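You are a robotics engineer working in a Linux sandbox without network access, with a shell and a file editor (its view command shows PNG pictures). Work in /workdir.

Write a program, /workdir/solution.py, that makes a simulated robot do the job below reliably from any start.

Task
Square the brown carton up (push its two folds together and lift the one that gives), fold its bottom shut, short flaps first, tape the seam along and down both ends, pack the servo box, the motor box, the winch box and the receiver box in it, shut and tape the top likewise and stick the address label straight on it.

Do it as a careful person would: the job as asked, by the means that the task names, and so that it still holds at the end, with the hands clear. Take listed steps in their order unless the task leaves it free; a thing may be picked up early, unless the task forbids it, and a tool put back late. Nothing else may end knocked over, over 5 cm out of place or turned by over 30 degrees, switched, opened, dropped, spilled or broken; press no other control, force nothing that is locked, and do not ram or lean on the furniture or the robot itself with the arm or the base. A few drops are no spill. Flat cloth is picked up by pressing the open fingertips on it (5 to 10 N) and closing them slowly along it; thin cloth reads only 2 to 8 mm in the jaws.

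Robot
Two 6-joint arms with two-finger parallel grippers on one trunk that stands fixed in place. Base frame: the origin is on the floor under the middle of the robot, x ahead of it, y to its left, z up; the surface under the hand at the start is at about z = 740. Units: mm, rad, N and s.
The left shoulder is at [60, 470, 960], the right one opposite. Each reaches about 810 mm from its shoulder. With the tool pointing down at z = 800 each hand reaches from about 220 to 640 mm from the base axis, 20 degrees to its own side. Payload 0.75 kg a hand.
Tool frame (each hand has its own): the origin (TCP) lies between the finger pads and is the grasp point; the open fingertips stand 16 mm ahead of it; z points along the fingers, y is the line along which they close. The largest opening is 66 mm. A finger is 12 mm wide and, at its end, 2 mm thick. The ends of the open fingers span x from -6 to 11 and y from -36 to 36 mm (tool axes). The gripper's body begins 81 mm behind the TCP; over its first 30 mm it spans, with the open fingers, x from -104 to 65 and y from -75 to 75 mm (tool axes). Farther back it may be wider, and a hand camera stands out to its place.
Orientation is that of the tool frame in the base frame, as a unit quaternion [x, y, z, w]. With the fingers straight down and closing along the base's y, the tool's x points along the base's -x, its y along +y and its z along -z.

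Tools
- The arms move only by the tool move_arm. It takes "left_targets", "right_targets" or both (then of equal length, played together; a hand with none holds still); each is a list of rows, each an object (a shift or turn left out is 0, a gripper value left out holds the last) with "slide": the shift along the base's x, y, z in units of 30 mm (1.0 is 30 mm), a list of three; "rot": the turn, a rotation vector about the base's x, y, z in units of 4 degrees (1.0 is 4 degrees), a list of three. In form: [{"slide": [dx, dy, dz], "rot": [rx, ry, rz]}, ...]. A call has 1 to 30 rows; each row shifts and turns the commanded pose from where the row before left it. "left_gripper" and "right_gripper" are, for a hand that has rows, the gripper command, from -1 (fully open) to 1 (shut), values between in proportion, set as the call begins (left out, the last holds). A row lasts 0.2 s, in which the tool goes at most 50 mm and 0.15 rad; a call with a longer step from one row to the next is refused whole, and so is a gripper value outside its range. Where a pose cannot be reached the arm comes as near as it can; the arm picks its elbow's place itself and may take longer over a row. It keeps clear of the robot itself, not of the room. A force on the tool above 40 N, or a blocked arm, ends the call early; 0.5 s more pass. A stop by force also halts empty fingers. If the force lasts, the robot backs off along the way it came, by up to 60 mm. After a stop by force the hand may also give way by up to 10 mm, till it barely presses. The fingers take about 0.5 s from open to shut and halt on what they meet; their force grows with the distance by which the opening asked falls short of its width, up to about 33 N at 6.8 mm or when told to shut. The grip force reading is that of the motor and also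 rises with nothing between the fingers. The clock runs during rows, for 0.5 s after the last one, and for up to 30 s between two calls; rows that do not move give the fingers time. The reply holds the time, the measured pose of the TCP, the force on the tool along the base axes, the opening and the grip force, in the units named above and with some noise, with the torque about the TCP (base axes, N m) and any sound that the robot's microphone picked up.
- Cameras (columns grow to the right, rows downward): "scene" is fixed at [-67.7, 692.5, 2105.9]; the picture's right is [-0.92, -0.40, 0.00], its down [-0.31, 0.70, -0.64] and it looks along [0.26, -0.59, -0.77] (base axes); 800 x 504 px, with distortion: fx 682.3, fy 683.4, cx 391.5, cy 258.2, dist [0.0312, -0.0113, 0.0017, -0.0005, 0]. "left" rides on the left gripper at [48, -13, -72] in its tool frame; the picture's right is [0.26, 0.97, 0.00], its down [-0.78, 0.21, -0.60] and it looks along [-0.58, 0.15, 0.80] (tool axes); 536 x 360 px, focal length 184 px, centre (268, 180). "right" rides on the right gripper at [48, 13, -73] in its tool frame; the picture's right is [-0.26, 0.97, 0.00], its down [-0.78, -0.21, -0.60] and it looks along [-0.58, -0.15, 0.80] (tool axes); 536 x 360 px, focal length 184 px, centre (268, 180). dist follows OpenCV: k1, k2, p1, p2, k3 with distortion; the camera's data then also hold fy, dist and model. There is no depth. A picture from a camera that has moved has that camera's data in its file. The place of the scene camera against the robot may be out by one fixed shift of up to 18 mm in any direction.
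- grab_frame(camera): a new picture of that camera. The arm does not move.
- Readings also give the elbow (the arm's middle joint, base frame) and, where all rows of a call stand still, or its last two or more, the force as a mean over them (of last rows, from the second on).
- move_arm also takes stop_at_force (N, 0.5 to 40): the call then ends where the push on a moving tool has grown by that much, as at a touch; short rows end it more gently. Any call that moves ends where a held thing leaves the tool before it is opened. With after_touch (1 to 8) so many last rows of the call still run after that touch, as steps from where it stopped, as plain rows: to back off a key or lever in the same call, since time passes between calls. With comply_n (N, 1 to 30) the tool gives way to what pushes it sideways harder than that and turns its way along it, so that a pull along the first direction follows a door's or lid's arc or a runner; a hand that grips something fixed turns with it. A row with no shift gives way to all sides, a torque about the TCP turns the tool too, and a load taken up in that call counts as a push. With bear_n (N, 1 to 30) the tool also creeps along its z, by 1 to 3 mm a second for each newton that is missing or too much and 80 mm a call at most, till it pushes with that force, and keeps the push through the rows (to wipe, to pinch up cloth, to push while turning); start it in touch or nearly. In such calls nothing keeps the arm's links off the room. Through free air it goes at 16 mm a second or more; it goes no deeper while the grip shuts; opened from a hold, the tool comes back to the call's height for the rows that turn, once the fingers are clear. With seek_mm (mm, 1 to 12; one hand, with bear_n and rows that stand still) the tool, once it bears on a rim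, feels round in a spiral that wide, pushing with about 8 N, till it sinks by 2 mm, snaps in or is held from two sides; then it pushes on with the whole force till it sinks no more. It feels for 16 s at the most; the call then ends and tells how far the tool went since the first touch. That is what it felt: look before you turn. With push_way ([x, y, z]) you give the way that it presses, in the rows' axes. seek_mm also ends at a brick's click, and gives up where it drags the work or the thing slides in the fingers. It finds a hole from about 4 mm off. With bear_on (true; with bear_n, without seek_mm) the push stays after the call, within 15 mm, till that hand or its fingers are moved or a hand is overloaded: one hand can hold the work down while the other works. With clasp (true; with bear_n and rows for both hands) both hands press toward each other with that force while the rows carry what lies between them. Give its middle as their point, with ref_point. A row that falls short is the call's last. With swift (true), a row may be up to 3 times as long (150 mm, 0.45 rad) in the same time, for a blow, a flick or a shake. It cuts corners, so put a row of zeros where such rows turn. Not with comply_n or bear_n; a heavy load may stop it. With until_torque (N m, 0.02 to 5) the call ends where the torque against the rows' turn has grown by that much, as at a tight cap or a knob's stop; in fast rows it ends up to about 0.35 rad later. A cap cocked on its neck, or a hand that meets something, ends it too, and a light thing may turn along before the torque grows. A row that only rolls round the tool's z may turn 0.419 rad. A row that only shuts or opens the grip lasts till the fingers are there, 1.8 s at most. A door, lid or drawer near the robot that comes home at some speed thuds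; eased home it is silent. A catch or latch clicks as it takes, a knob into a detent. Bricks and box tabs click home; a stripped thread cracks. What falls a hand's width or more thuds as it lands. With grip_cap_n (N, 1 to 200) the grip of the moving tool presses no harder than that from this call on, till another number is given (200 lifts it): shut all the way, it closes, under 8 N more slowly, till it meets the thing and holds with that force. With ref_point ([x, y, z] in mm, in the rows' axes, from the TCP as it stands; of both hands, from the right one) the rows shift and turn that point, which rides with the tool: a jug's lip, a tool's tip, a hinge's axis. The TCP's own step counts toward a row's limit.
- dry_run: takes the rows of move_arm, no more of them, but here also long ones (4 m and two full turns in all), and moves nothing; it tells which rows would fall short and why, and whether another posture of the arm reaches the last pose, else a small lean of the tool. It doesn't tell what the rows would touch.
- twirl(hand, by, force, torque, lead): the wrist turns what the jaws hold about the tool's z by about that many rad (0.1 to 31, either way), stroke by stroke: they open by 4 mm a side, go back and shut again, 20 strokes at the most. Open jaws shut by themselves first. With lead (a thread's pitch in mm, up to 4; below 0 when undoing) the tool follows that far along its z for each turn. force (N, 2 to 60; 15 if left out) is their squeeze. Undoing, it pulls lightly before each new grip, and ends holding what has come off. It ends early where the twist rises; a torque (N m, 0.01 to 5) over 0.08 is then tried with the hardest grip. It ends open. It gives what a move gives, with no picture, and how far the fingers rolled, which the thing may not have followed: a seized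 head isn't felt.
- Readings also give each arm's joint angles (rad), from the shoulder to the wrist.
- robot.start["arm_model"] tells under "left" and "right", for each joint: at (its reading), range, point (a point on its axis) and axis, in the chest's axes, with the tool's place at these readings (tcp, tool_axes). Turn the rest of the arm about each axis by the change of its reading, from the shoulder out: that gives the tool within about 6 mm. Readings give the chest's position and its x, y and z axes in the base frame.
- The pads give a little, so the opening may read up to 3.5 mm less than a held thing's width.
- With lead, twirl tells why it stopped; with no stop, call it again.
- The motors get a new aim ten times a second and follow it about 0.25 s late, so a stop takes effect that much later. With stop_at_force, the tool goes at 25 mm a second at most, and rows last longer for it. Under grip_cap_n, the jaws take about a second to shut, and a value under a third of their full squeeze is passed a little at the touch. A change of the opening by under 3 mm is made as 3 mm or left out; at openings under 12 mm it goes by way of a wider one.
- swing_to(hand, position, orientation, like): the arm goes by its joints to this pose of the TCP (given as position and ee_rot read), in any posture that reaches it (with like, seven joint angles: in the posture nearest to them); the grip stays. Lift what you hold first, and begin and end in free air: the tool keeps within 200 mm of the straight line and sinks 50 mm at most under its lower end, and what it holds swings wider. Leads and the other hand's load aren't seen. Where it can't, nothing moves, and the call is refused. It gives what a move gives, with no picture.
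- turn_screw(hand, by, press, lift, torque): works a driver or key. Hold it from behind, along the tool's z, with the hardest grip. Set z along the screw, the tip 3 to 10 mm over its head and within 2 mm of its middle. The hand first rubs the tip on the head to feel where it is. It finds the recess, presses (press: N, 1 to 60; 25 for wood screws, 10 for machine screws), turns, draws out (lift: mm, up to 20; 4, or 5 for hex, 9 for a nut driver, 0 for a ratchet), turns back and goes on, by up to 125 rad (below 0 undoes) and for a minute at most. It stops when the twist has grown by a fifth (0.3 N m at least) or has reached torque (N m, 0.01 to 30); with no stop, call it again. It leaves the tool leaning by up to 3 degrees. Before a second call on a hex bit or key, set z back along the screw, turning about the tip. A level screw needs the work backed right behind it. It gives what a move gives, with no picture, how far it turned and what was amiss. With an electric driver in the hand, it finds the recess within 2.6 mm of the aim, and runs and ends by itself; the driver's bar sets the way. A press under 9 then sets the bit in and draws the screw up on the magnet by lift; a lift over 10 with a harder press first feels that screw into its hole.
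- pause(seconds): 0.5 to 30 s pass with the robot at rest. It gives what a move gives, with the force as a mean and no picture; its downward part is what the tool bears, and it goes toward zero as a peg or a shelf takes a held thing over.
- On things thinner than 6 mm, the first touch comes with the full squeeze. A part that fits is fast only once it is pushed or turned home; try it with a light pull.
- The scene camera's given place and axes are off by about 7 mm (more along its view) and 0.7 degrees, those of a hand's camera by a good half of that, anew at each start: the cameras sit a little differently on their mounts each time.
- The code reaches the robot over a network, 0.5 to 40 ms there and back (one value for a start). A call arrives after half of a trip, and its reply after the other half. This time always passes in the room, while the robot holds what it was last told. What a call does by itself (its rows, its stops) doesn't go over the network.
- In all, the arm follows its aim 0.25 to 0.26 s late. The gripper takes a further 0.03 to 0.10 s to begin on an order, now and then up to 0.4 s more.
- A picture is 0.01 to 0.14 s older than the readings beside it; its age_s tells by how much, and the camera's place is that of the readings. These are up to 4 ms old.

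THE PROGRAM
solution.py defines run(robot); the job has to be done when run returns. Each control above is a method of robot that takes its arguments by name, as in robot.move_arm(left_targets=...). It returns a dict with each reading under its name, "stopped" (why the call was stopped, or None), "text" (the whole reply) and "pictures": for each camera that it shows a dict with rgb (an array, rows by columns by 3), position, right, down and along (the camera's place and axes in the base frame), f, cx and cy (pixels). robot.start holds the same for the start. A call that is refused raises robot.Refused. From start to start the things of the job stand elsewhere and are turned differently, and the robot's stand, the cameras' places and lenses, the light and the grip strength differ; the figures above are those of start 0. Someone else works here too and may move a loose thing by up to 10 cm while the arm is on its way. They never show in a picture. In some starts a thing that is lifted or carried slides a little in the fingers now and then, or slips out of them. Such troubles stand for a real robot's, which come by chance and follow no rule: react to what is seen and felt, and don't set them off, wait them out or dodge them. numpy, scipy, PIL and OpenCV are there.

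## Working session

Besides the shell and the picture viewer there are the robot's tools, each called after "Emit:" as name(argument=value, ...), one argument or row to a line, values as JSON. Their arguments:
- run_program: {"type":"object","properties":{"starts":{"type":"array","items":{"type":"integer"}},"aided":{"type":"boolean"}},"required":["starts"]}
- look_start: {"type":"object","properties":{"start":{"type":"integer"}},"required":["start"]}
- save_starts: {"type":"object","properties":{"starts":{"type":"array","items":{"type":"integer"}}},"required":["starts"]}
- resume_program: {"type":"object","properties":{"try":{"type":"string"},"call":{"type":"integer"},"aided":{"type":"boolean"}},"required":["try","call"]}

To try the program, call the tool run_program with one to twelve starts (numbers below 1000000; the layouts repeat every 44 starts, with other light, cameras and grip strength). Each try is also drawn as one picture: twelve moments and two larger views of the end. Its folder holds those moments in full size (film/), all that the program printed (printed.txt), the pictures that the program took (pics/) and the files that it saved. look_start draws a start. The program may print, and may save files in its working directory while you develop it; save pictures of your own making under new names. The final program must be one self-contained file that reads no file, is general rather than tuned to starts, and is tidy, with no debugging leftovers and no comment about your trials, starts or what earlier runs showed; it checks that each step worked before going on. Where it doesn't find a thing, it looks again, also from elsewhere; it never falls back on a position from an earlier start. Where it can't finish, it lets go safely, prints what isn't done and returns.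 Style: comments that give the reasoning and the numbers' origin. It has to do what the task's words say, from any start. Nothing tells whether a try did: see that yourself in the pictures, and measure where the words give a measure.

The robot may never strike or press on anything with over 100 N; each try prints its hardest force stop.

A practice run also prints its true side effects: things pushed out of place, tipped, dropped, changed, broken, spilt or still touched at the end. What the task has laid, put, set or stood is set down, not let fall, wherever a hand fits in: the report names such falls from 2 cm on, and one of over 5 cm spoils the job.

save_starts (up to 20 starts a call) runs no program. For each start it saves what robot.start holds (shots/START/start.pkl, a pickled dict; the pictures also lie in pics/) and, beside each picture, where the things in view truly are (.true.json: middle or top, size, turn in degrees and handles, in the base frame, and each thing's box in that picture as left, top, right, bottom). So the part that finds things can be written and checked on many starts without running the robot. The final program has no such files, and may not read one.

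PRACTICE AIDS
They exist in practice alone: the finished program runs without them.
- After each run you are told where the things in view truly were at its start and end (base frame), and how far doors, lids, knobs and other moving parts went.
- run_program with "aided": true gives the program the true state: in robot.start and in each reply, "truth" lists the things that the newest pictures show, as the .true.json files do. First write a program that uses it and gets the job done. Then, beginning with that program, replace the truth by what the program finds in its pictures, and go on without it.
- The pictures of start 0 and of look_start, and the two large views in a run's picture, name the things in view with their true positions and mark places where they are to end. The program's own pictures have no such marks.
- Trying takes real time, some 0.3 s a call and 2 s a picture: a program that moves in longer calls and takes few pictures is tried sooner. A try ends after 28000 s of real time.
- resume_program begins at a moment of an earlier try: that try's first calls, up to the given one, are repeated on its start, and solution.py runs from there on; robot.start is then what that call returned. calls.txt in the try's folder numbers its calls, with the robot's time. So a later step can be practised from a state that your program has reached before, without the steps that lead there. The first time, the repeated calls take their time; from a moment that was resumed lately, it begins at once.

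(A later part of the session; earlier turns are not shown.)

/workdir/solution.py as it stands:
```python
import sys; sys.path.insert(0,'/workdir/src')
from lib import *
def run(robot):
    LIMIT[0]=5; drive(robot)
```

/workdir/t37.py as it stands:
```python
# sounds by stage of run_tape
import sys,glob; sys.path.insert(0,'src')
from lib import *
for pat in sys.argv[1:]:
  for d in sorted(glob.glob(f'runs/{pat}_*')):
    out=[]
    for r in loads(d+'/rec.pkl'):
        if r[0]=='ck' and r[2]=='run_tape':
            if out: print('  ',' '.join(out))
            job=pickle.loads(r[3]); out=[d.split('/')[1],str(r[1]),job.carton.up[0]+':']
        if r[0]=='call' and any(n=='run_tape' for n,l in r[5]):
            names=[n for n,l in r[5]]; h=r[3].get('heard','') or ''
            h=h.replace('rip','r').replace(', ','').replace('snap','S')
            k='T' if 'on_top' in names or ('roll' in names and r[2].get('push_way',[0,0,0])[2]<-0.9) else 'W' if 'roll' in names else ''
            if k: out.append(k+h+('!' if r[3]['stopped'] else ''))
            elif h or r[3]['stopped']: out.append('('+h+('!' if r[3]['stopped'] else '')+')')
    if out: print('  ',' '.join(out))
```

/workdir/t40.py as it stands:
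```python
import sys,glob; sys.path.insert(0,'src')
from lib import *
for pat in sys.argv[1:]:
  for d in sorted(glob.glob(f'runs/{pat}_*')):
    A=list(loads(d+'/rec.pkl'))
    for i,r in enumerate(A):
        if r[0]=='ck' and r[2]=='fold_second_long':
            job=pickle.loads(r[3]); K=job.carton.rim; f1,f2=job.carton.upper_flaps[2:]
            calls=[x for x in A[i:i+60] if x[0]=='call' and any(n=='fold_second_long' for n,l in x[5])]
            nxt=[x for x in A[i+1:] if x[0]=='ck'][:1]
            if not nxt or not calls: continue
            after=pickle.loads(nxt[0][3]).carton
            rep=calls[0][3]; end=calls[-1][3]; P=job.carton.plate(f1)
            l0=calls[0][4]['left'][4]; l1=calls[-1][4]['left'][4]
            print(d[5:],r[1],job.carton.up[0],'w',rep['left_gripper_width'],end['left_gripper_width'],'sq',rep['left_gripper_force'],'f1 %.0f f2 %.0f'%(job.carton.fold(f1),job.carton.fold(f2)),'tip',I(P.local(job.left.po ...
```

```bash
cd /workdir; cat /tmp/c1.txt /tmp/c2.txt | cut -c1-150; python lg.py 119 | cut -c1-150; python t37.py 119; python t40.py 119
```

```text
101 carton[472,-138] y1 board[443,85] the left hand has no room for its next step ['crack_carton']
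106 carton[483,-238] y-8 board[437,19] the left arm has no posture for its next step ['crack_carton']
  MOCK: out of reach left [440.6 -77.  758.9] [0.9 1.2 0.6 0.3 1.  1.9]
  MOCK: out of reach left [440.9 -79.5 758.9] [0.9 1.2 0.5 0.2 1.  2. ]
  MOCK: out of reach left [439.  -80.8 759. ] [0.9 1.2 0.5 0.3 1.  2. ]
120 carton[471,-219] y-3 board[425,25] the left hand has no room for its next step ['crack_carton']
  MOCK: out of reach left [ 414.1 -104.1  758.9] [1.  1.2 0.6 0.1 1.  2.3]
  MOCK: out of reach left [ 414.1 -104.1  758.9] [1.  1.2 0.6 0.1 1.  2.3]
  MOCK: out of reach left [ 412.1 -105.3  759. ] [1.  1.2 0.6 0.1 1.  2.3]
  MOCK: out of reach left [433.5 -95.4 758.9] [ 1.   1.2  0.6  0.   0.9 -2.6]
  MOCK: out of reach left [ 433.6 -106.6  758.9] [ 1.   1.4  0.2  0.   1.1 -2.6]
  MOCK: out of reach left [ 431.4 -107.9  758.9] [ 1.   1.4  0.2  0.   1.1 -2.6]
  MOCK: out of reach left [ 420.  -114.6  759.7] [ 1.   1.4  0.3  0.   1.1 -2.6]
  MOCK: out of reach left [444.5 -87.9 760.4] [ 0.9  1.2  0.5  0.1  1.  -0.2]
  MOCK: out of reach left [444.5 -87.9 760.4] [ 0.9  1.2  0.5  0.1  1.  -0.2]
  MOCK: out of reach left [441.8 -89.8 760.5] [ 0.9  1.2  0.5  0.1  1.  -0.2]
144 carton[457,-204] y-6 board[419,17] the left hand has no room for its next step ['crack_carton']
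  MOCK: out of reach left [517.5 -24.  758.9] [0.8 1.2 0.6 0.1 1.  2.2]
  MOCK: out of reach left [517.1 -33.9 758.9] [0.8 1.3 0.4 0.1 1.  2.3]
  MOCK: out of reach left [514.5 -36.1 759. ] [0.8 1.3 0.4 0.1 1.  2.3]
  MOCK: out of reach left [500.7 -45.  760.8] [0.8 1.3 0.5 0.2 1.  2.3]
163 carton[475,-222] y5 board[425,21] the left hand has no room for its next step ['crack_carton']
166 carton[487,-173] y-9 board[417,41] the left hand has no room for its next step ['crack_carton']
178 carton[506,-230] y-1 board[411,25] the left arm has no posture for its next step ['crack_carton']
  MOCK: out of reach left [438.6 -91.8 758.9] [ 1.   1.2  0.6  0.   0.9 -2.7]
  MOCK: out of reach left [438.6 -94.3 758.9] [ 1.   1.2  0.5  0.   1.  -2.7]
  MOCK: out of reach left [436.4 -95.7 758.9] [ 1.   1.2  0.5  0.   1.  -2.7]
205 carton[517,-164] y8 board[440,52] the left hand has no room for its next step ['crack_carton']
215 carton[504,-198] y5 board[443,26] the left hand has no room for its next step ['crack_carton']
##### 119_start10
== 0 stage 0
gauge [7,0,0] bo maxerr 3
== 38 stage 1
40 crack_carton 21 0
>>55 stopped in row 3 (left hand): the force on the tool passed its limit at 40 N (the readings are  L[3,-7,-2] R[1,1,1]
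!!55 crack_carton: Trouble('the left hand was stopped') line [90]
Once more, as the left hand was stopped.
61 crack_carton 23 -3; 90 open_carton
 120 slr 279/97%/1.8 l[371,-294,824] y-3 W75 | err[0,-6,-2] y2 W1
120 tip_up bottom [352,-228]
== 135 stage 2
138 shift_carton [352,-205]; 153 square_up [352,-205]; 153 draw_square [352,-205]; 172 crease_short; 186 fold_shorts; 199 fold_first_long; 212 fold_se
226 hold_seam; 240 take_gun
     right room 0 (26, 12, 180) slack 239 q5 -0.7
263 run_tape
>>269 r 270 r 283 r 284 r 285 r 286 r 295 rr 296 r
 302 gun slr 150/64%/2.5! [242,-124,1102] y-39 held[50,-18,-7][-1,6,0] | err[1,0,3] y-0
>>309 r 310 r 311 r 312 snap
324 put_gun_back
 326 gun sr 134/74%/2.7! [212,-103,1179] y-31 held[54,-12,-7][-1,5,7] | err[2,-2,3] y-2
     right room 0 (60, 73, -80) slack 228 q5 -1.7
 334 gun slr 97/84%/3.1 [403,-650,981] y-50 held[50,-14,-18][-1,16,4] | err[-3,0,0] y-3
     right room 0 (71, 76, -73) slack 255 q5 -1.7
 347 sl 182/74%/1.8! b[345,-205,876] y53 W87 fb85 lb87 bb53 rb86 | err[-2,0,-1] y1 W-1 bb=90
 347 hunt sl found b[345,-206,876] y53 W86 fb84 lb87 bb53 rb86 | err[-1,-1,-1] y1 W-1 bb=90
 347 sl 186/74%/1.7! b[345,-204,876] y53 W87 fb85 lb87 bb52 rb86 | err[-2,1,-1] y1 W0 bb=90
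350 check_tape
 353 l 97/69%/1.9! b[348,-203,876] y52 W87 fb90 lb90 bb90 rb90 | err[1,2,-1] y0 W-1
== 366 stage 3
369 slide_shut [385,-210]; 383 lay_down [400,-210]; 419 tip_up top [350,-358]
== 433 stage 4
 434 servo s 18/89%/5.0! [301,114,765] y-3 | err[-1,0,0] y-0
437 pack_box servo box
     right room 5 (-5, 22, 180) slack 281 q5 0.9
== 465 stage 5
 468 motor slr 18/94%/5.2! [296,13,769] y-3 | err[-1,-1,0] y-0
471 pack_box motor box
     right room 5 (175, 32, 0) slack 173 q5 1.8
== 496 stage 6
 497 winch s 8/100%/6.3! [395,110,767] y-3 | err[0,1,0] y-0
 500 winch sr 16/94%/4.2! [395,110,767] y-4 | err[0,1,0] y-1
502 pack_box winch box
== 528 stage 7
530 pack_box receiver box
     right room 6 (175, 32, 0) slack 157 q5 1.9
 554 receiver slr 20/100%/3.5! [301,-358,800] y86 | err[1,0,1] y-0
== 557 stage 8
560 shift_carton [352,-205]; 574 fold_shorts
 587 slr 177/68%/1.9! t[347,-200,794] y50 W88 lt79 rt86 | err[-1,2,2] y1 W0
589 fold_first_long
     left room 4 (-41, 54, 178) slack 39 q5 0.5
     left room 4 (-42, 54, 177) slack 39 q5 0.5
607 fold_second_long; 623 hold_seam; 638 take_gun
     right room 0 (28, 12, 180) slack 236 q5 -0.7
 659 gun slr 134/72%/2.9! [569,-383,853] y142 held[47,-18,-10][0,10,0] | err[1,-2,1] y1
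659 run_tape
>>663 r 664 r 665 rsnapr 666 rr 679 r 680 r 681 r 682 r 693 rr 694 r
 700 gun slr 148/64%/2.6! [248,-125,1015] y-39 held[50,-18,-5][0,6,1] | err[2,0,4] y-0
>>705 r 706 r 707 r 708 snaprsnap
718 put_gun_back
     right room 0 (59, 72, -80) slack 233 q5 -1.7
 727 gun slr 112/86%/2.9 [406,-649,980] y-48 held[50,-15,-13][0,13,3] | err[-3,1,1] y-3
     right room 0 (68, 74, -73) slack 257 q5 -1.6
 739 sl 195/76%/3.4 t[349,-205,794] y52 W89 ft53 lt90 bt88 rt103 | err[-2,3,2] y0 W0 ft=90 rt=90
739 check_tape
== 750 stage 9
756 take_label; 771 stick_label
 779 loose rs 97/91%/2.4 [354,-158,949] y-39 held[-8,0,8] | err[-34,26,37] y-1
792 press_on
The label lies 2 mm from the middle of its flap and 1 degrees from straight.
DONE 24 min cpu 111
##### 119_start13
== 0 stage 0
gauge [-3,4,0] b maxerr 4
== 38 stage 1
40 crack_carton 21 0; 68 open_carton
 96 slr 346/87%/1.6 l[474,-210,825] y6 W76 | err[2,-8,-1] y4 W1
96 tip_up bottom [425,-140]
== 112 stage 2
115 shift_carton [425,-140]; 130 square_up [425,-140]; 130 draw_square [425,-140]; 149 crease_short; 162 shift_carton [425,-140]; 179 fold_shorts; 195
209 fold_second_long; 224 hold_seam; 238 take_gun
     right room 0 (32, 14, -146) slack 107 q5 -0.7
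 261 gun slr 148/91%/2.3 [657,-330,934] y141 held[47,-18,-5][0,8,0] | err[5,-1,-3] y1
261 run_tape
>>267 r 268 r
 280 gun slr 130/91%/2.5 [534,-230,1086] y-24 held[56,-18,-5][0,7,-1] | err[3,-1,0] y-5
>>284 r 285 r 286 r 287 r 296 rr 297 r 310 r 311 r 312 r 313 snap
324 put_gun_back
 326 gun sr 142/91%/2.6 [285,-31,1173] y-14 held[67,-6,-5][0,5,11] | err[2,-3,-1] y-10
     right room 0 (76, 72, -83) slack 126 q5 -1.6
 334 gun slr 96/48%/4.9! [601,-497,974] y-25 held[67,-6,-5][0,5,11] | err[18,17,-19] y18
     right room 0 (76, 72, -83) slack 126 q5 -1.6
345 check_tape
== 356 stage 3
359 slide_shut [455,-116]; 374 lay_down [470,-116]; 409 tip_up top [430,-264]
== 427 stage 4
 429 servo sr 0/0%/12.0! [377,197,765] y10 | err[-4,-2,0] y1
 429 hunt servo sr no
 432 servo srr 10/80%/4.3! [379,195,765] y9 | err[-1,-3,0] y0
435 pack_box servo box; 457 pack_box servo box
 462 servo slr 104/13%/4.3! [375,-31,756] y0 | err[34,61,0] y2
 465 servo slr 92/0%/12.0! [375,-31,756] y0 | err[39,71,0] y2
 465 hunt servo slr found [336,-103,756] y-1 | err[1,-1,0] y1
     right room 3 (-13, 22, -180) slack 175 q5 1.0
== 490 stage 5
493 pack_box motor box; 516 pack_box motor box
     right room 3 (167, 24, 0) slack 90 q5 1.8
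== 541 stage 6
 544 winch slr 35/66%/4.1! [470,213,767] y9 | err[-3,0,0] y0
 544 hunt winch slr no
 547 winch slrr 57/65%/3.1! [470,213,767] y9 | err[-3,-1,0] y0
 547 hunt winch slrr no
549 pack_box winch box; 570 pack_box winch box
     right room 3 (-13, 15, -180) slack 141 q5 1.2
 590 winch slr 76/20%/4.9! [445,-268,1001] y78 held[-1,0,4] | err[-1,1,31] y-0
== 602 stage 7
605 pack_box receiver box; 628 pack_box receiver box
     right room 3 (167, 24, 0) slack 76 q5 1.9
>>645 thud
 649 receiver slr 33/6%/8.7! [415,-262,1057] y-102 held[3,0,7] | err[85,-20,256] y-0
  !!652 pack_box: Trouble('the receiver box is not to be seen') line [919, 897]
Once more, as the receiver box is not to be seen.
 657 receiver sr 0/0%/12.0! [415,-262,751] y1 | err[85,-20,-50] y-77
 657 hunt receiver sr no
 659 receiver srr 0/0%/12.0! [415,-262,751] y1 | err[85,-20,-50] y-77
 659 hunt receiver srr no
 661 receiver srrl 2/0%/12.0! [415,-262,751] y1 | err[85,-20,-50] y-77
 661 hunt receiver srrl no
 663 receiver srrlr 11/9%/9.5! [415,-262,751] y1 | err[85,-20,-50] y-77
 663 hunt receiver srrlr no
 665 receiver srrlrl 16/6%/9.6! [415,-262,751] y1 | err[85,-20,-50] y-77
 665 hunt receiver srrlrl no
 667 receiver srrlrlr 20/5%/9.5! [415,-262,751] y1 | err[85,-20,-50] y-77
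 667 hunt receiver srrlrlr no
 669 receiver srrlrlrl 20/5%/9.5! [415,-262,751] y1 | err[85,-20,-50] y-77
 669 hunt receiver srrlrlrl no
Once more, as the receiver box is not to be seen.
 675 receiver sr 0/0%/12.0! [415,-262,751] y1 | err[85,-20,-50] y-77
 675 hunt receiver sr no
 677 receiver srr 0/0%/12.0! [415,-262,751] y1 | err[85,-20,-50] y-77
 677 hunt receiver srr no
 679 receiver srrl 2/0%/12.0! [415,-262,751] y1 | err[85,-20,-50] y-77
 679 hunt receiver srrl no
 681 receiver srrlr 11/9%/9.5! [415,-262,751] y1 | err[85,-20,-50] y-77
 681 hunt receiver srrlr no
 683 receiver srrlrl 16/6%/9.2! [415,-262,751] y1 | err[85,-20,-50] y-77
 683 hunt receiver srrlrl no
 685 receiver srrlrlr 19/5%/9.2! [415,-262,751] y1 | err[85,-20,-50] y-77
 685 hunt receiver srrlrlr no
 687 receiver srrlrlrl 19/5%/9.2! [415,-262,751] y1 | err[85,-20,-50] y-77
 687 hunt receiver srrlrlrl no
Once more, as the receiver box is not to be seen.
 693 receiver sr 0/0%/12.0! [415,-262,751] y1 | err[85,-20,-50] y-77
 693 hunt receiver sr no
 695 receiver srr 0/0%/12.0! [415,-262,751] y1 | err[85,-20,-50] y-77
 695 hunt receiver srr no
 697 receiver srrl 0/0%/12.0! [415,-262,751] y1 | err[85,-20,-50] y-77
 697 hunt receiver srrl no
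 699 receiver srrlr 9/11%/9.6! [415,-262,751] y1 | err[85,-20,-50] y-77
 699 hunt receiver srrlr no
 701 receiver srrlrl 14/7%/9.4! [415,-262,751] y1 | err[85,-20,-50] y-77
 701 hunt receiver srrlrl no
 703 receiver srrlrlr 17/6%/9.2! [415,-262,751] y1 | err[85,-20,-50] y-77
 703 hunt receiver srrlrlr no
 705 receiver srrlrlrl 17/6%/9.2! [415,-262,751] y1 | err[85,-20,-50] y-77
 705 hunt receiver srrlrlrl no
Once more, as the receiver box is not to be seen.
 711 receiver sr 0/0%/12.0! [415,-262,751] y1 | err[85,-20,-50] y-77
 711 hunt receiver sr no
 713 receiver srr 0/0%/12.0! [415,-262,751] y1 | err[85,-20,-50] y-77
 713 hunt receiver srr no
 715 receiver srrl 1/0%/12.0! [415,-262,751] y1 | err[85,-20,-50] y-77
 715 hunt receiver srrl no
 717 receiver srrlr 9/11%/9.6! [415,-262,751] y1 | err[85,-20,-50] y-77
 717 hunt receiver srrlr no
 719 receiver srrlrl 16/6%/9.4! [415,-262,751] y1 | err[85,-20,-50] y-77
 719 hunt receiver srrlrl no
 721 receiver srrlrlr 18/6%/9.3! [415,-262,751] y1 | err[85,-20,-50] y-77
 721 hunt receiver srrlrlr no
 723 receiver srrlrlrl 18/6%/9.3! [415,-262,751] y1 | err[85,-20,-50] y-77
 723 hunt receiver srrlrlrl no
Once more, as the receiver box is not to be seen.
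FAILED Abort('too many troubles') 22 min cpu 192
##### 119_start15
== 0 stage 0
gauge [1,-1,0] b maxerr 4
== 38 stage 1
40 crack_carton 21 0; 67 open_carton
 95 slr 399/91%/1.4 l[386,-262,824] y-7 W76 | err[-1,-5,-2] y-2 W0
95 tip_up bottom [381,-183]
 110 hunt receiver slr found [430,63,761] y2 | err[2,0,0] y0
== 110 stage 2
113 shift_carton [381,-165]; 128 square_up [381,-165]; 128 draw_square [381,-165]; 150 crease_short; 164 fold_shorts; 179 fold_first_long; 192 fold_se
207 hold_seam; 220 take_gun
     right room 0 (23, 12, 180) slack 235 q5 -0.6
 238 gun sr 130/65%/2.7! [450,-566,974] y-38 held[46,-18,-8][0,9,1] | err[-3,1,0] y-1
 244 gun slr 163/69%/2.4! [598,-339,936] y143 held[47,-18,-9][0,10,1] | err[2,-4,0] y1
244 run_tape
>>251 r
 261 gun slr 152/68%/2.1! [489,-253,1094] y-11 held[50,-18,-7][0,7,0] | err[0,-2,3] y-3
>>265 r 266 r 267 r 268 rr 277 r 278 r
 284 gun slr 169/69%/2.3! [270,-90,1092] y-45 held[49,-17,-9][0,10,1] | err[2,0,4] y-1
>>292 r 295 snap
306 put_gun_back
 308 gun sr 178/71%/2.4! [242,-65,1181] y-29 held[54,-14,-8][-1,8,5] | err[2,-1,4] y-4
     right room 0 (63, 74, -76) slack 238 q5 -1.6
 315 gun slr 118/73%/2.6! [450,-570,976] y-43 held[52,-16,-12][0,11,3] | err[-4,2,0] y-1
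     right room 0 (67, 74, -73) slack 236 q5 -1.6
 325 gun slr 211/91%/1.4 [455,-566,769] y24 | err[-5,-2,0] y-1
327 check_tape
== 342 stage 3
345 slide_shut [416,-165]; 359 lay_down [431,-165]; 393 tip_up top [381,-313]
== 409 stage 4
 410 servo s 28/71%/3.9! [328,155,765] y1 | err[2,0,0] y-1
 410 hunt servo s found [330,156,773] y1 | err[4,1,8] y-1
410 pack_box servo box
 418 hunt servo sr found [328,159,765] y1 | err[2,4,0] y-1
 440 servo sl 51/84%/2.9 [318,-52,761] y0 | err[-1,2,5] y0
440 pack_box servo box
 445 servo slr 87/82%/1.9 [319,-54,761] y0 | err[0,0,5] y-0
     right room 4 (-6, 24, 0) slack 246 q5 0.9
== 468 stage 5
470 pack_box motor box
 499 motor sl 56/95%/2.7 [318,-53,766] y0 | err[-1,3,6] y-0
499 pack_box motor box
 508 motor slr 89/66%/2.1! [319,-55,766] y0 | err[0,1,6] y-0
     right room 2 (174, 32, 0) slack 133 q5 1.8
== 529 stage 6
531 pack_box winch box; 553 pack_box winch box
     right room 2 (-6, 24, 0) slack 224 q5 1.0
== 581 stage 7
583 pack_box receiver box; 611 pack_box receiver box
     right room 2 (174, 32, 0) slack 117 q5 1.9
== 636 stage 8
639 shift_carton [381,-165]; 653 fold_shorts; 669 fold_first_long
 686 slr 272/74%/1.5! t[376,-168,794] y-130 W88 ft-4 lt105 bt65 rt91 | err[1,0,2] y0 W0 lt=87
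 686 hunt slr no
689 fold_second_long; 703 hold_seam; 719 take_gun
     right room 0 (24, 12, 180) slack 227 q5 -0.7
 724 gun sr 242/89%/1.3 [455,-566,769] y25 | err[-5,-2,0] y-0
 734 gun sr 135/65%/2.7! [459,-564,975] y-37 held[46,-18,-7][0,9,1] | err[-4,1,1] y-0
 739 gun slr 167/60%/2.5! [599,-343,853] y144 held[46,-18,-7][0,11,1] | err[2,-4,1] y3
739 run_tape
>>743 r 745 rsnapr 746 r
 758 gun slr 162/69%/2.2! [495,-255,1011] y-3 held[50,-18,-6][-1,7,0] | err[1,-2,4] y-3
>>761 snapr 762 r 763 rr 764 r 773 r 774 r
 781 gun slr 155/68%/2.6! [277,-88,1007] y-56 held[47,-18,-10][-1,13,2] | err[2,0,7] y-2
>>789 r 791 r 793 snap
805 put_gun_back
 807 gun sr 179/70%/2.4! [254,-59,1101] y-31 held[52,-16,-9][-1,11,3] | err[2,-1,4] y-4
     right room 0 (66, 75, -74) slack 237 q5 -1.6
 815 gun slr 122/67%/2.8! [452,-567,976] y-41 held[51,-16,-11][0,13,3] | err[-4,1,0] y-1
     right room 0 (68, 74, -73) slack 233 q5 -1.6
826 check_tape; 843 hold_seam; 853 take_gun
     right room 0 (24, 12, 180) slack 230 q5 -0.7
 870 gun slr 179/61%/2.7! [459,-562,972] y-38 held[47,-18,-7][0,10,1] | err[-3,0,-1] y-0
 876 gun slr 178/69%/2.3! [607,-349,855] y142 held[47,-18,-7][-1,11,1] | err[2,-4,1] y1
876 run_tape
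>>882 r 884 rsnapr 885 rr
 896 gun slr 201/70%/1.9! [499,-260,1011] y-12 held[50,-18,-6][-1,8,0] | err[1,-3,4] y-3
>>897 r 900 r 901 r 902 r 903 r 912 rr 913 r
 921 gun slr 171/73%/2.4! [280,-93,1008] y-39 held[51,-17,-5][-1,9,2] | err[2,0,5] y-1
>>929 r 930 r 931 rsnapr 937 snap
943 put_gun_back
 945 gun sr 191/74%/2.3! [256,-66,1103] y-34 held[56,-15,-5][-1,8,3] | err[2,-1,4] y-3
     right room 0 (63, 74, -75) slack 238 q5 -1.6
 952 gun slr 131/73%/2.7! [455,-570,976] y-41 held[55,-16,-7][0,9,2] | err[-4,1,0] y-1
     right room 0 (64, 73, -74) slack 238 q5 -1.6
 962 gun slr 230/87%/1.4 [457,-563,769] y24 | err[-5,-1,0] y-1
964 check_tape
== 975 stage 9
980 take_label; 995 stick_label
 1002 loose rs 106/94%/2.2 [385,-123,949] y-38 held[-10,0,7] | err[-34,25,37] y-0
1012 press_on
The label lies 2 mm from the middle of its flap and 0 degrees from straight.
DONE 30 min cpu 129
##### 119_start18
== 0 stage 0
gauge [1,4,0] bo maxerr 3
== 38 stage 1
40 crack_carton 21 0; 72 open_carton
 103 slr 397/91%/1.6 l[490,-232,825] y3 W77 | err[1,-7,-1] y-2 W1
103 tip_up bottom [425,-178]
== 117 stage 2
120 shift_carton [425,-160]; 137 square_up [425,-160]; 137 draw_square [425,-160]; 158 crease_short; 171 fold_shorts; 190 fold_first_long; 209 fold_se
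224 hold_seam; 236 take_gun
     right room 0 (29, 13, -161) slack 177 q5 -0.7
 251 gun slr 172/70%/2.7! [518,-578,973] y-34 held[49,-18,-5][0,6,1] | err[4,1,0] y0
 257 gun slr 193/77%/2.0 [649,-338,935] y142 held[49,-18,-5][-1,6,0] | err[5,0,-1] y2
257 run_tape
>>264 r
 276 gun slr 208/76%/1.9 [543,-252,1092] y-23 held[52,-19,-4][0,5,0] | err[3,-1,1] y-5
>>281 snapr 282 r 283 r 284 r 293 rr 294 r
 300 gun slr 203/69%/2.3! [325,-84,1099] y-42 held[52,-19,-4][0,6,0] | err[2,-2,2] y-1
>>307 r 308 r 310 snap
325 put_gun_back
 327 gun sr 199/73%/2.4! [295,-61,1183] y-31 held[56,-15,-4][0,4,4] | err[2,-2,2] y-2
     right room 0 (75, 72, -77) slack 153 q5 -1.7
 333 gun sr 142/71%/2.7! [525,-572,978] y-28 held[55,-17,-7][1,8,1] | err[3,2,0] y-1
     right room 0 (63, 72, -73) slack 188 q5 -1.5
344 check_tape; 361 hold_seam; 372 take_gun
     right room 0 (30, 13, -161) slack 173 q5 -0.7
 391 gun slr 177/63%/2.8! [523,-577,973] y-36 held[49,-18,-6][0,8,1] | err[4,2,0] y-0
 396 gun slr 198/78%/2.0 [652,-342,931] y139 held[54,-18,-4][-1,6,0] | err[5,-1,-1] y2
396 run_tape
>>402 r 403 r
 413 gun slr 231/77%/1.9 [546,-261,1089] y-9 held[62,-18,-3][0,4,0] | err[2,0,1] y-9
>>417 r 418 r 419 r 420 r 430 r 431 rr
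 437 gun slr 207/70%/2.3! [328,-92,1100] y-40 held[62,-19,-4][0,5,0] | err[1,-2,1] y-2
>>446 r 448 r 454 snap
461 put_gun_back
 463 gun sr 195/71%/2.6! [298,-67,1182] y-29 held[68,-13,-4][0,4,5] | err[2,-3,2] y-4
     right room 0 (74, 72, -77) slack 155 q5 -1.7
 471 gun slr 138/66%/2.9! [534,-579,980] y-31 held[65,-16,-11][1,10,2] | err[3,2,0] y0
     right room 0 (66, 73, -73) slack 179 q5 -1.6
484 check_tape
== 495 stage 3
498 slide_shut [455,-160]; 511 lay_down [470,-160]
 550 slr 230/78%/1.6 l[483,-164,827] y-3 W89 fb90 lb90 bb90 rb90 | err[2,5,-1] y2 W1 rt=8
550 tip_up top [430,-308]
== 566 stage 4
 568 servo sr 13/92%/6.1! [392,158,765] y1 | err[-2,-4,0] y1
571 pack_box servo box
 600 servo sl 27/85%/4.0! [382,-55,760] y1 | err[0,1,4] y1
602 pack_box servo box
== 632 stage 5
635 pack_box motor box
     right room 6 (166, 32, 0) slack 100 q5 1.9
== 665 stage 6
667 pack_box winch box; 692 pack_box winch box
     right room 5 (-14, 32, 0) slack 209 q5 1.0
== 716 stage 7
 718 receiver sl 13/69%/6.3! [493,62,761] y1 | err[7,-13,0] y1
 718 hunt receiver sl no
 721 receiver slr 34/71%/3.8! [487,73,761] y1 | err[1,-2,0] y1
 721 hunt receiver slr no
 723 receiver slrl 54/69%/3.0! [482,74,761] y0 | err[-3,-1,0] y0
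 723 hunt receiver slrl no
 725 receiver slrlr 78/72%/2.5! [483,74,761] y0 | err[-3,-1,0] y-0
 725 hunt receiver slrlr no
 727 receiver slrlrl 99/75%/2.3! [483,74,761] y0 | err[-3,-1,0] y-0
 727 hunt receiver slrlrl no
729 pack_box receiver box; 751 pack_box receiver box
     right room 6 (166, 32, 0) slack 86 q5 1.9
== 779 stage 8
782 shift_carton [425,-160]; 800 fold_shorts
 820 slr 205/74%/1.7! t[422,-160,794] y49 W88 ft-4 lt77 rt84 | err[1,2,2] y1 W0
822 fold_first_long; 842 fold_second_long; 857 hold_seam; 872 take_gun
     right room 0 (30, 13, -161) slack 166 q5 -0.7
 890 gun sr 145/72%/2.9! [534,-571,972] y-35 held[49,-18,-4][0,7,0] | err[4,2,-1] y0
 896 gun slr 179/80%/2.2 [646,-337,855] y142 held[50,-18,-4][-1,7,0] | err[5,-1,-1] y2
896 run_tape
>>900 r 901 r 902 rsnapr 903 rr
 914 gun slr 183/77%/2.1 [541,-251,1013] y-13 held[53,-19,-3][-1,5,0] | err[3,0,2] y-7
>>918 r 919 r 920 r 921 r 930 rr 931 r
 936 gun slr 178/67%/2.4! [326,-80,1014] y-41 held[53,-19,-3][0,6,-1] | err[1,-1,1] y-2
>>943 r 944 r 945 rsnapr 951 snap
958 put_gun_back
 960 gun sr 199/75%/2.4 [297,-55,1101] y-36 held[58,-15,-3][-1,5,4] | err[1,-3,3] y-3
     right room 0 (76, 73, -76) slack 150 q5 -1.7
 968 gun slr 142/75%/2.7! [527,-568,977] y-26 held[57,-16,-4][0,7,2] | err[3,3,0] y-0
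     right room 0 (62, 72, -74) slack 192 q5 -1.5
 982 slr 220/71%/1.7! t[427,-161,794] y52 W89 ft60 lt90 bt92 rt102 | err[1,-2,2] y1 W1 ft=90 rt=90
 982 hunt slr no
 985 slrr 334/74%/1.6! t[427,-161,794] y52 W90 ft91 lt90 bt94 rt102 | err[1,-2,2] y1 W1 rt=90
 985 hunt slrr no
988 check_tape
 994 r 90/88%/1.8 t[429,-164,794] y51 W88 ft90 lt90 bt90 rt90 | err[3,-5,2] y0 W0
== 997 stage 9
1002 take_label; 1020 stick_label
 1027 loose rs 94/91%/2.4 [433,-113,948] y-39 held[-6,0,7] | err[-32,23,36] y-0
1043 press_on
The label lies 3 mm from the middle of its flap and 1 degrees from straight.
DONE 30 min cpu 136
   119_start10 263 b: W W Wr Wr Tr Tr Tr Tr Trr Tr W Wr Wr Wr WS
   119_start10 659 t: Wr Wr WrSr Wrr Tr Tr Tr Tr Trr Tr W Wr Wr Wr WSrS
   119_start13 261 b: W W Wr Wr Tr Tr Tr Tr Trr Tr W Wr Wr Wr WS
   119_start15 244 b: W W W Wr Tr Tr Tr Trr Tr Tr W W Wr W W WS
   119_start15 739 t: Wr W WrSr Wr TSr Tr Trr Tr Tr Tr W W Wr W Wr W WS
   119_start15 876 t: Wr W WrSr Wrr (r) Tr Tr Tr Tr Trr Tr W W W Wr Wr WrSr W W W (S)
   119_start18 257 b: W W Wr W TSr Tr Tr Tr Trr Tr W W Wr Wr W WS
   119_start18 396 b: W W Wr Wr Tr Tr Tr Tr Tr Trr W W W Wr W Wr W W W (S)
   119_start18 896 t: Wr Wr WrSr Wrr Tr Tr Tr Tr Trr Tr W W W Wr Wr WrSr W W W (S)
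119_start10 212 b w 2.6 2.4 sq 32.9 f1 63 f2 -3 tip [63,98,0] z [-4,-9,0] Lmove [0,4,-5] slid [-1,4,0] -0 f2 90 (90, 28, 90)
119_start10 607 t w 2.6 2.4 sq 33.6 f1 53 f2 1 tip [60,95,0] z [-6,-8,0] Lmove [0,2,-3] slid [-2,5,0] 0 f2 92 (119, 33, 89)
119_start13 209 b w 3.1 2.7 sq 20.9 f1 62 f2 -1 tip [61,100,1] z [-6,-8,-1] Lmove [0,5,-5] slid [-1,3,0] -0 f2 91 (90, 28, 90)
119_start15 192 b w 2.6 2.6 sq 29.8 f1 64 f2 -2 tip [60,101,-1] z [-6,-8,0] Lmove [1,5,-6] slid [0,3,0] 0 f2 91 (90, 29, -90)
119_start15 689 t w 2.6 2.6 sq 30.3 f1 65 f2 -4 tip [63,95,2] z [-4,-9,0] Lmove [-1,3,-3] slid [-2,6,0] 1 f2 92 (119, 33, 89)
119_start18 209 b w 2.8 2.5 sq 29.9 f1 64 f2 -2 tip [60,101,0] z [-6,-8,-1] Lmove [0,6,-4] slid [2,1,0] -0 f2 92 (89, 28, -90)
119_start18 842 t w 2.8 2.5 sq 29.8 f1 64 f2 0 tip [63,94,1] z [-4,-9,0] Lmove [1,4,-2] slid [-1,6,0] 1 f2 92 (104, 27, 89)
```

```bash
cd /workdir; wc -l src/*.py; cat build.sh dev.sh
```

```text
    53 src/dv.py
   179 src/lib.py
   190 src/p1_geom.py
   221 src/p2_arm.py
   138 src/p3_room.py
   201 src/p4_plan.py
   338 src/p5_eye.py
   196 src/p6_things.py
   297 src/p7_know.py
  1018 src/p8_steps.py
   154 src/p9_run.py
    19 src/vis0.py
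  3004 total
#!/bin/bash
# concatenates the parts into one self-contained file
cd /workdir; out=${1:-solution.py}
cat src/head.txt src/p[0-9]*.py > $out
python -c "import ast,sys; ast.parse(open('$out').read())" && wc -l $out
#!/bin/bash
cat > /workdir/solution.py <<F
import sys; sys.path.insert(0,'/workdir/src')
from lib import *
def run(robot):
    LIMIT[0]=${1:-5}; drive(robot)
F
```

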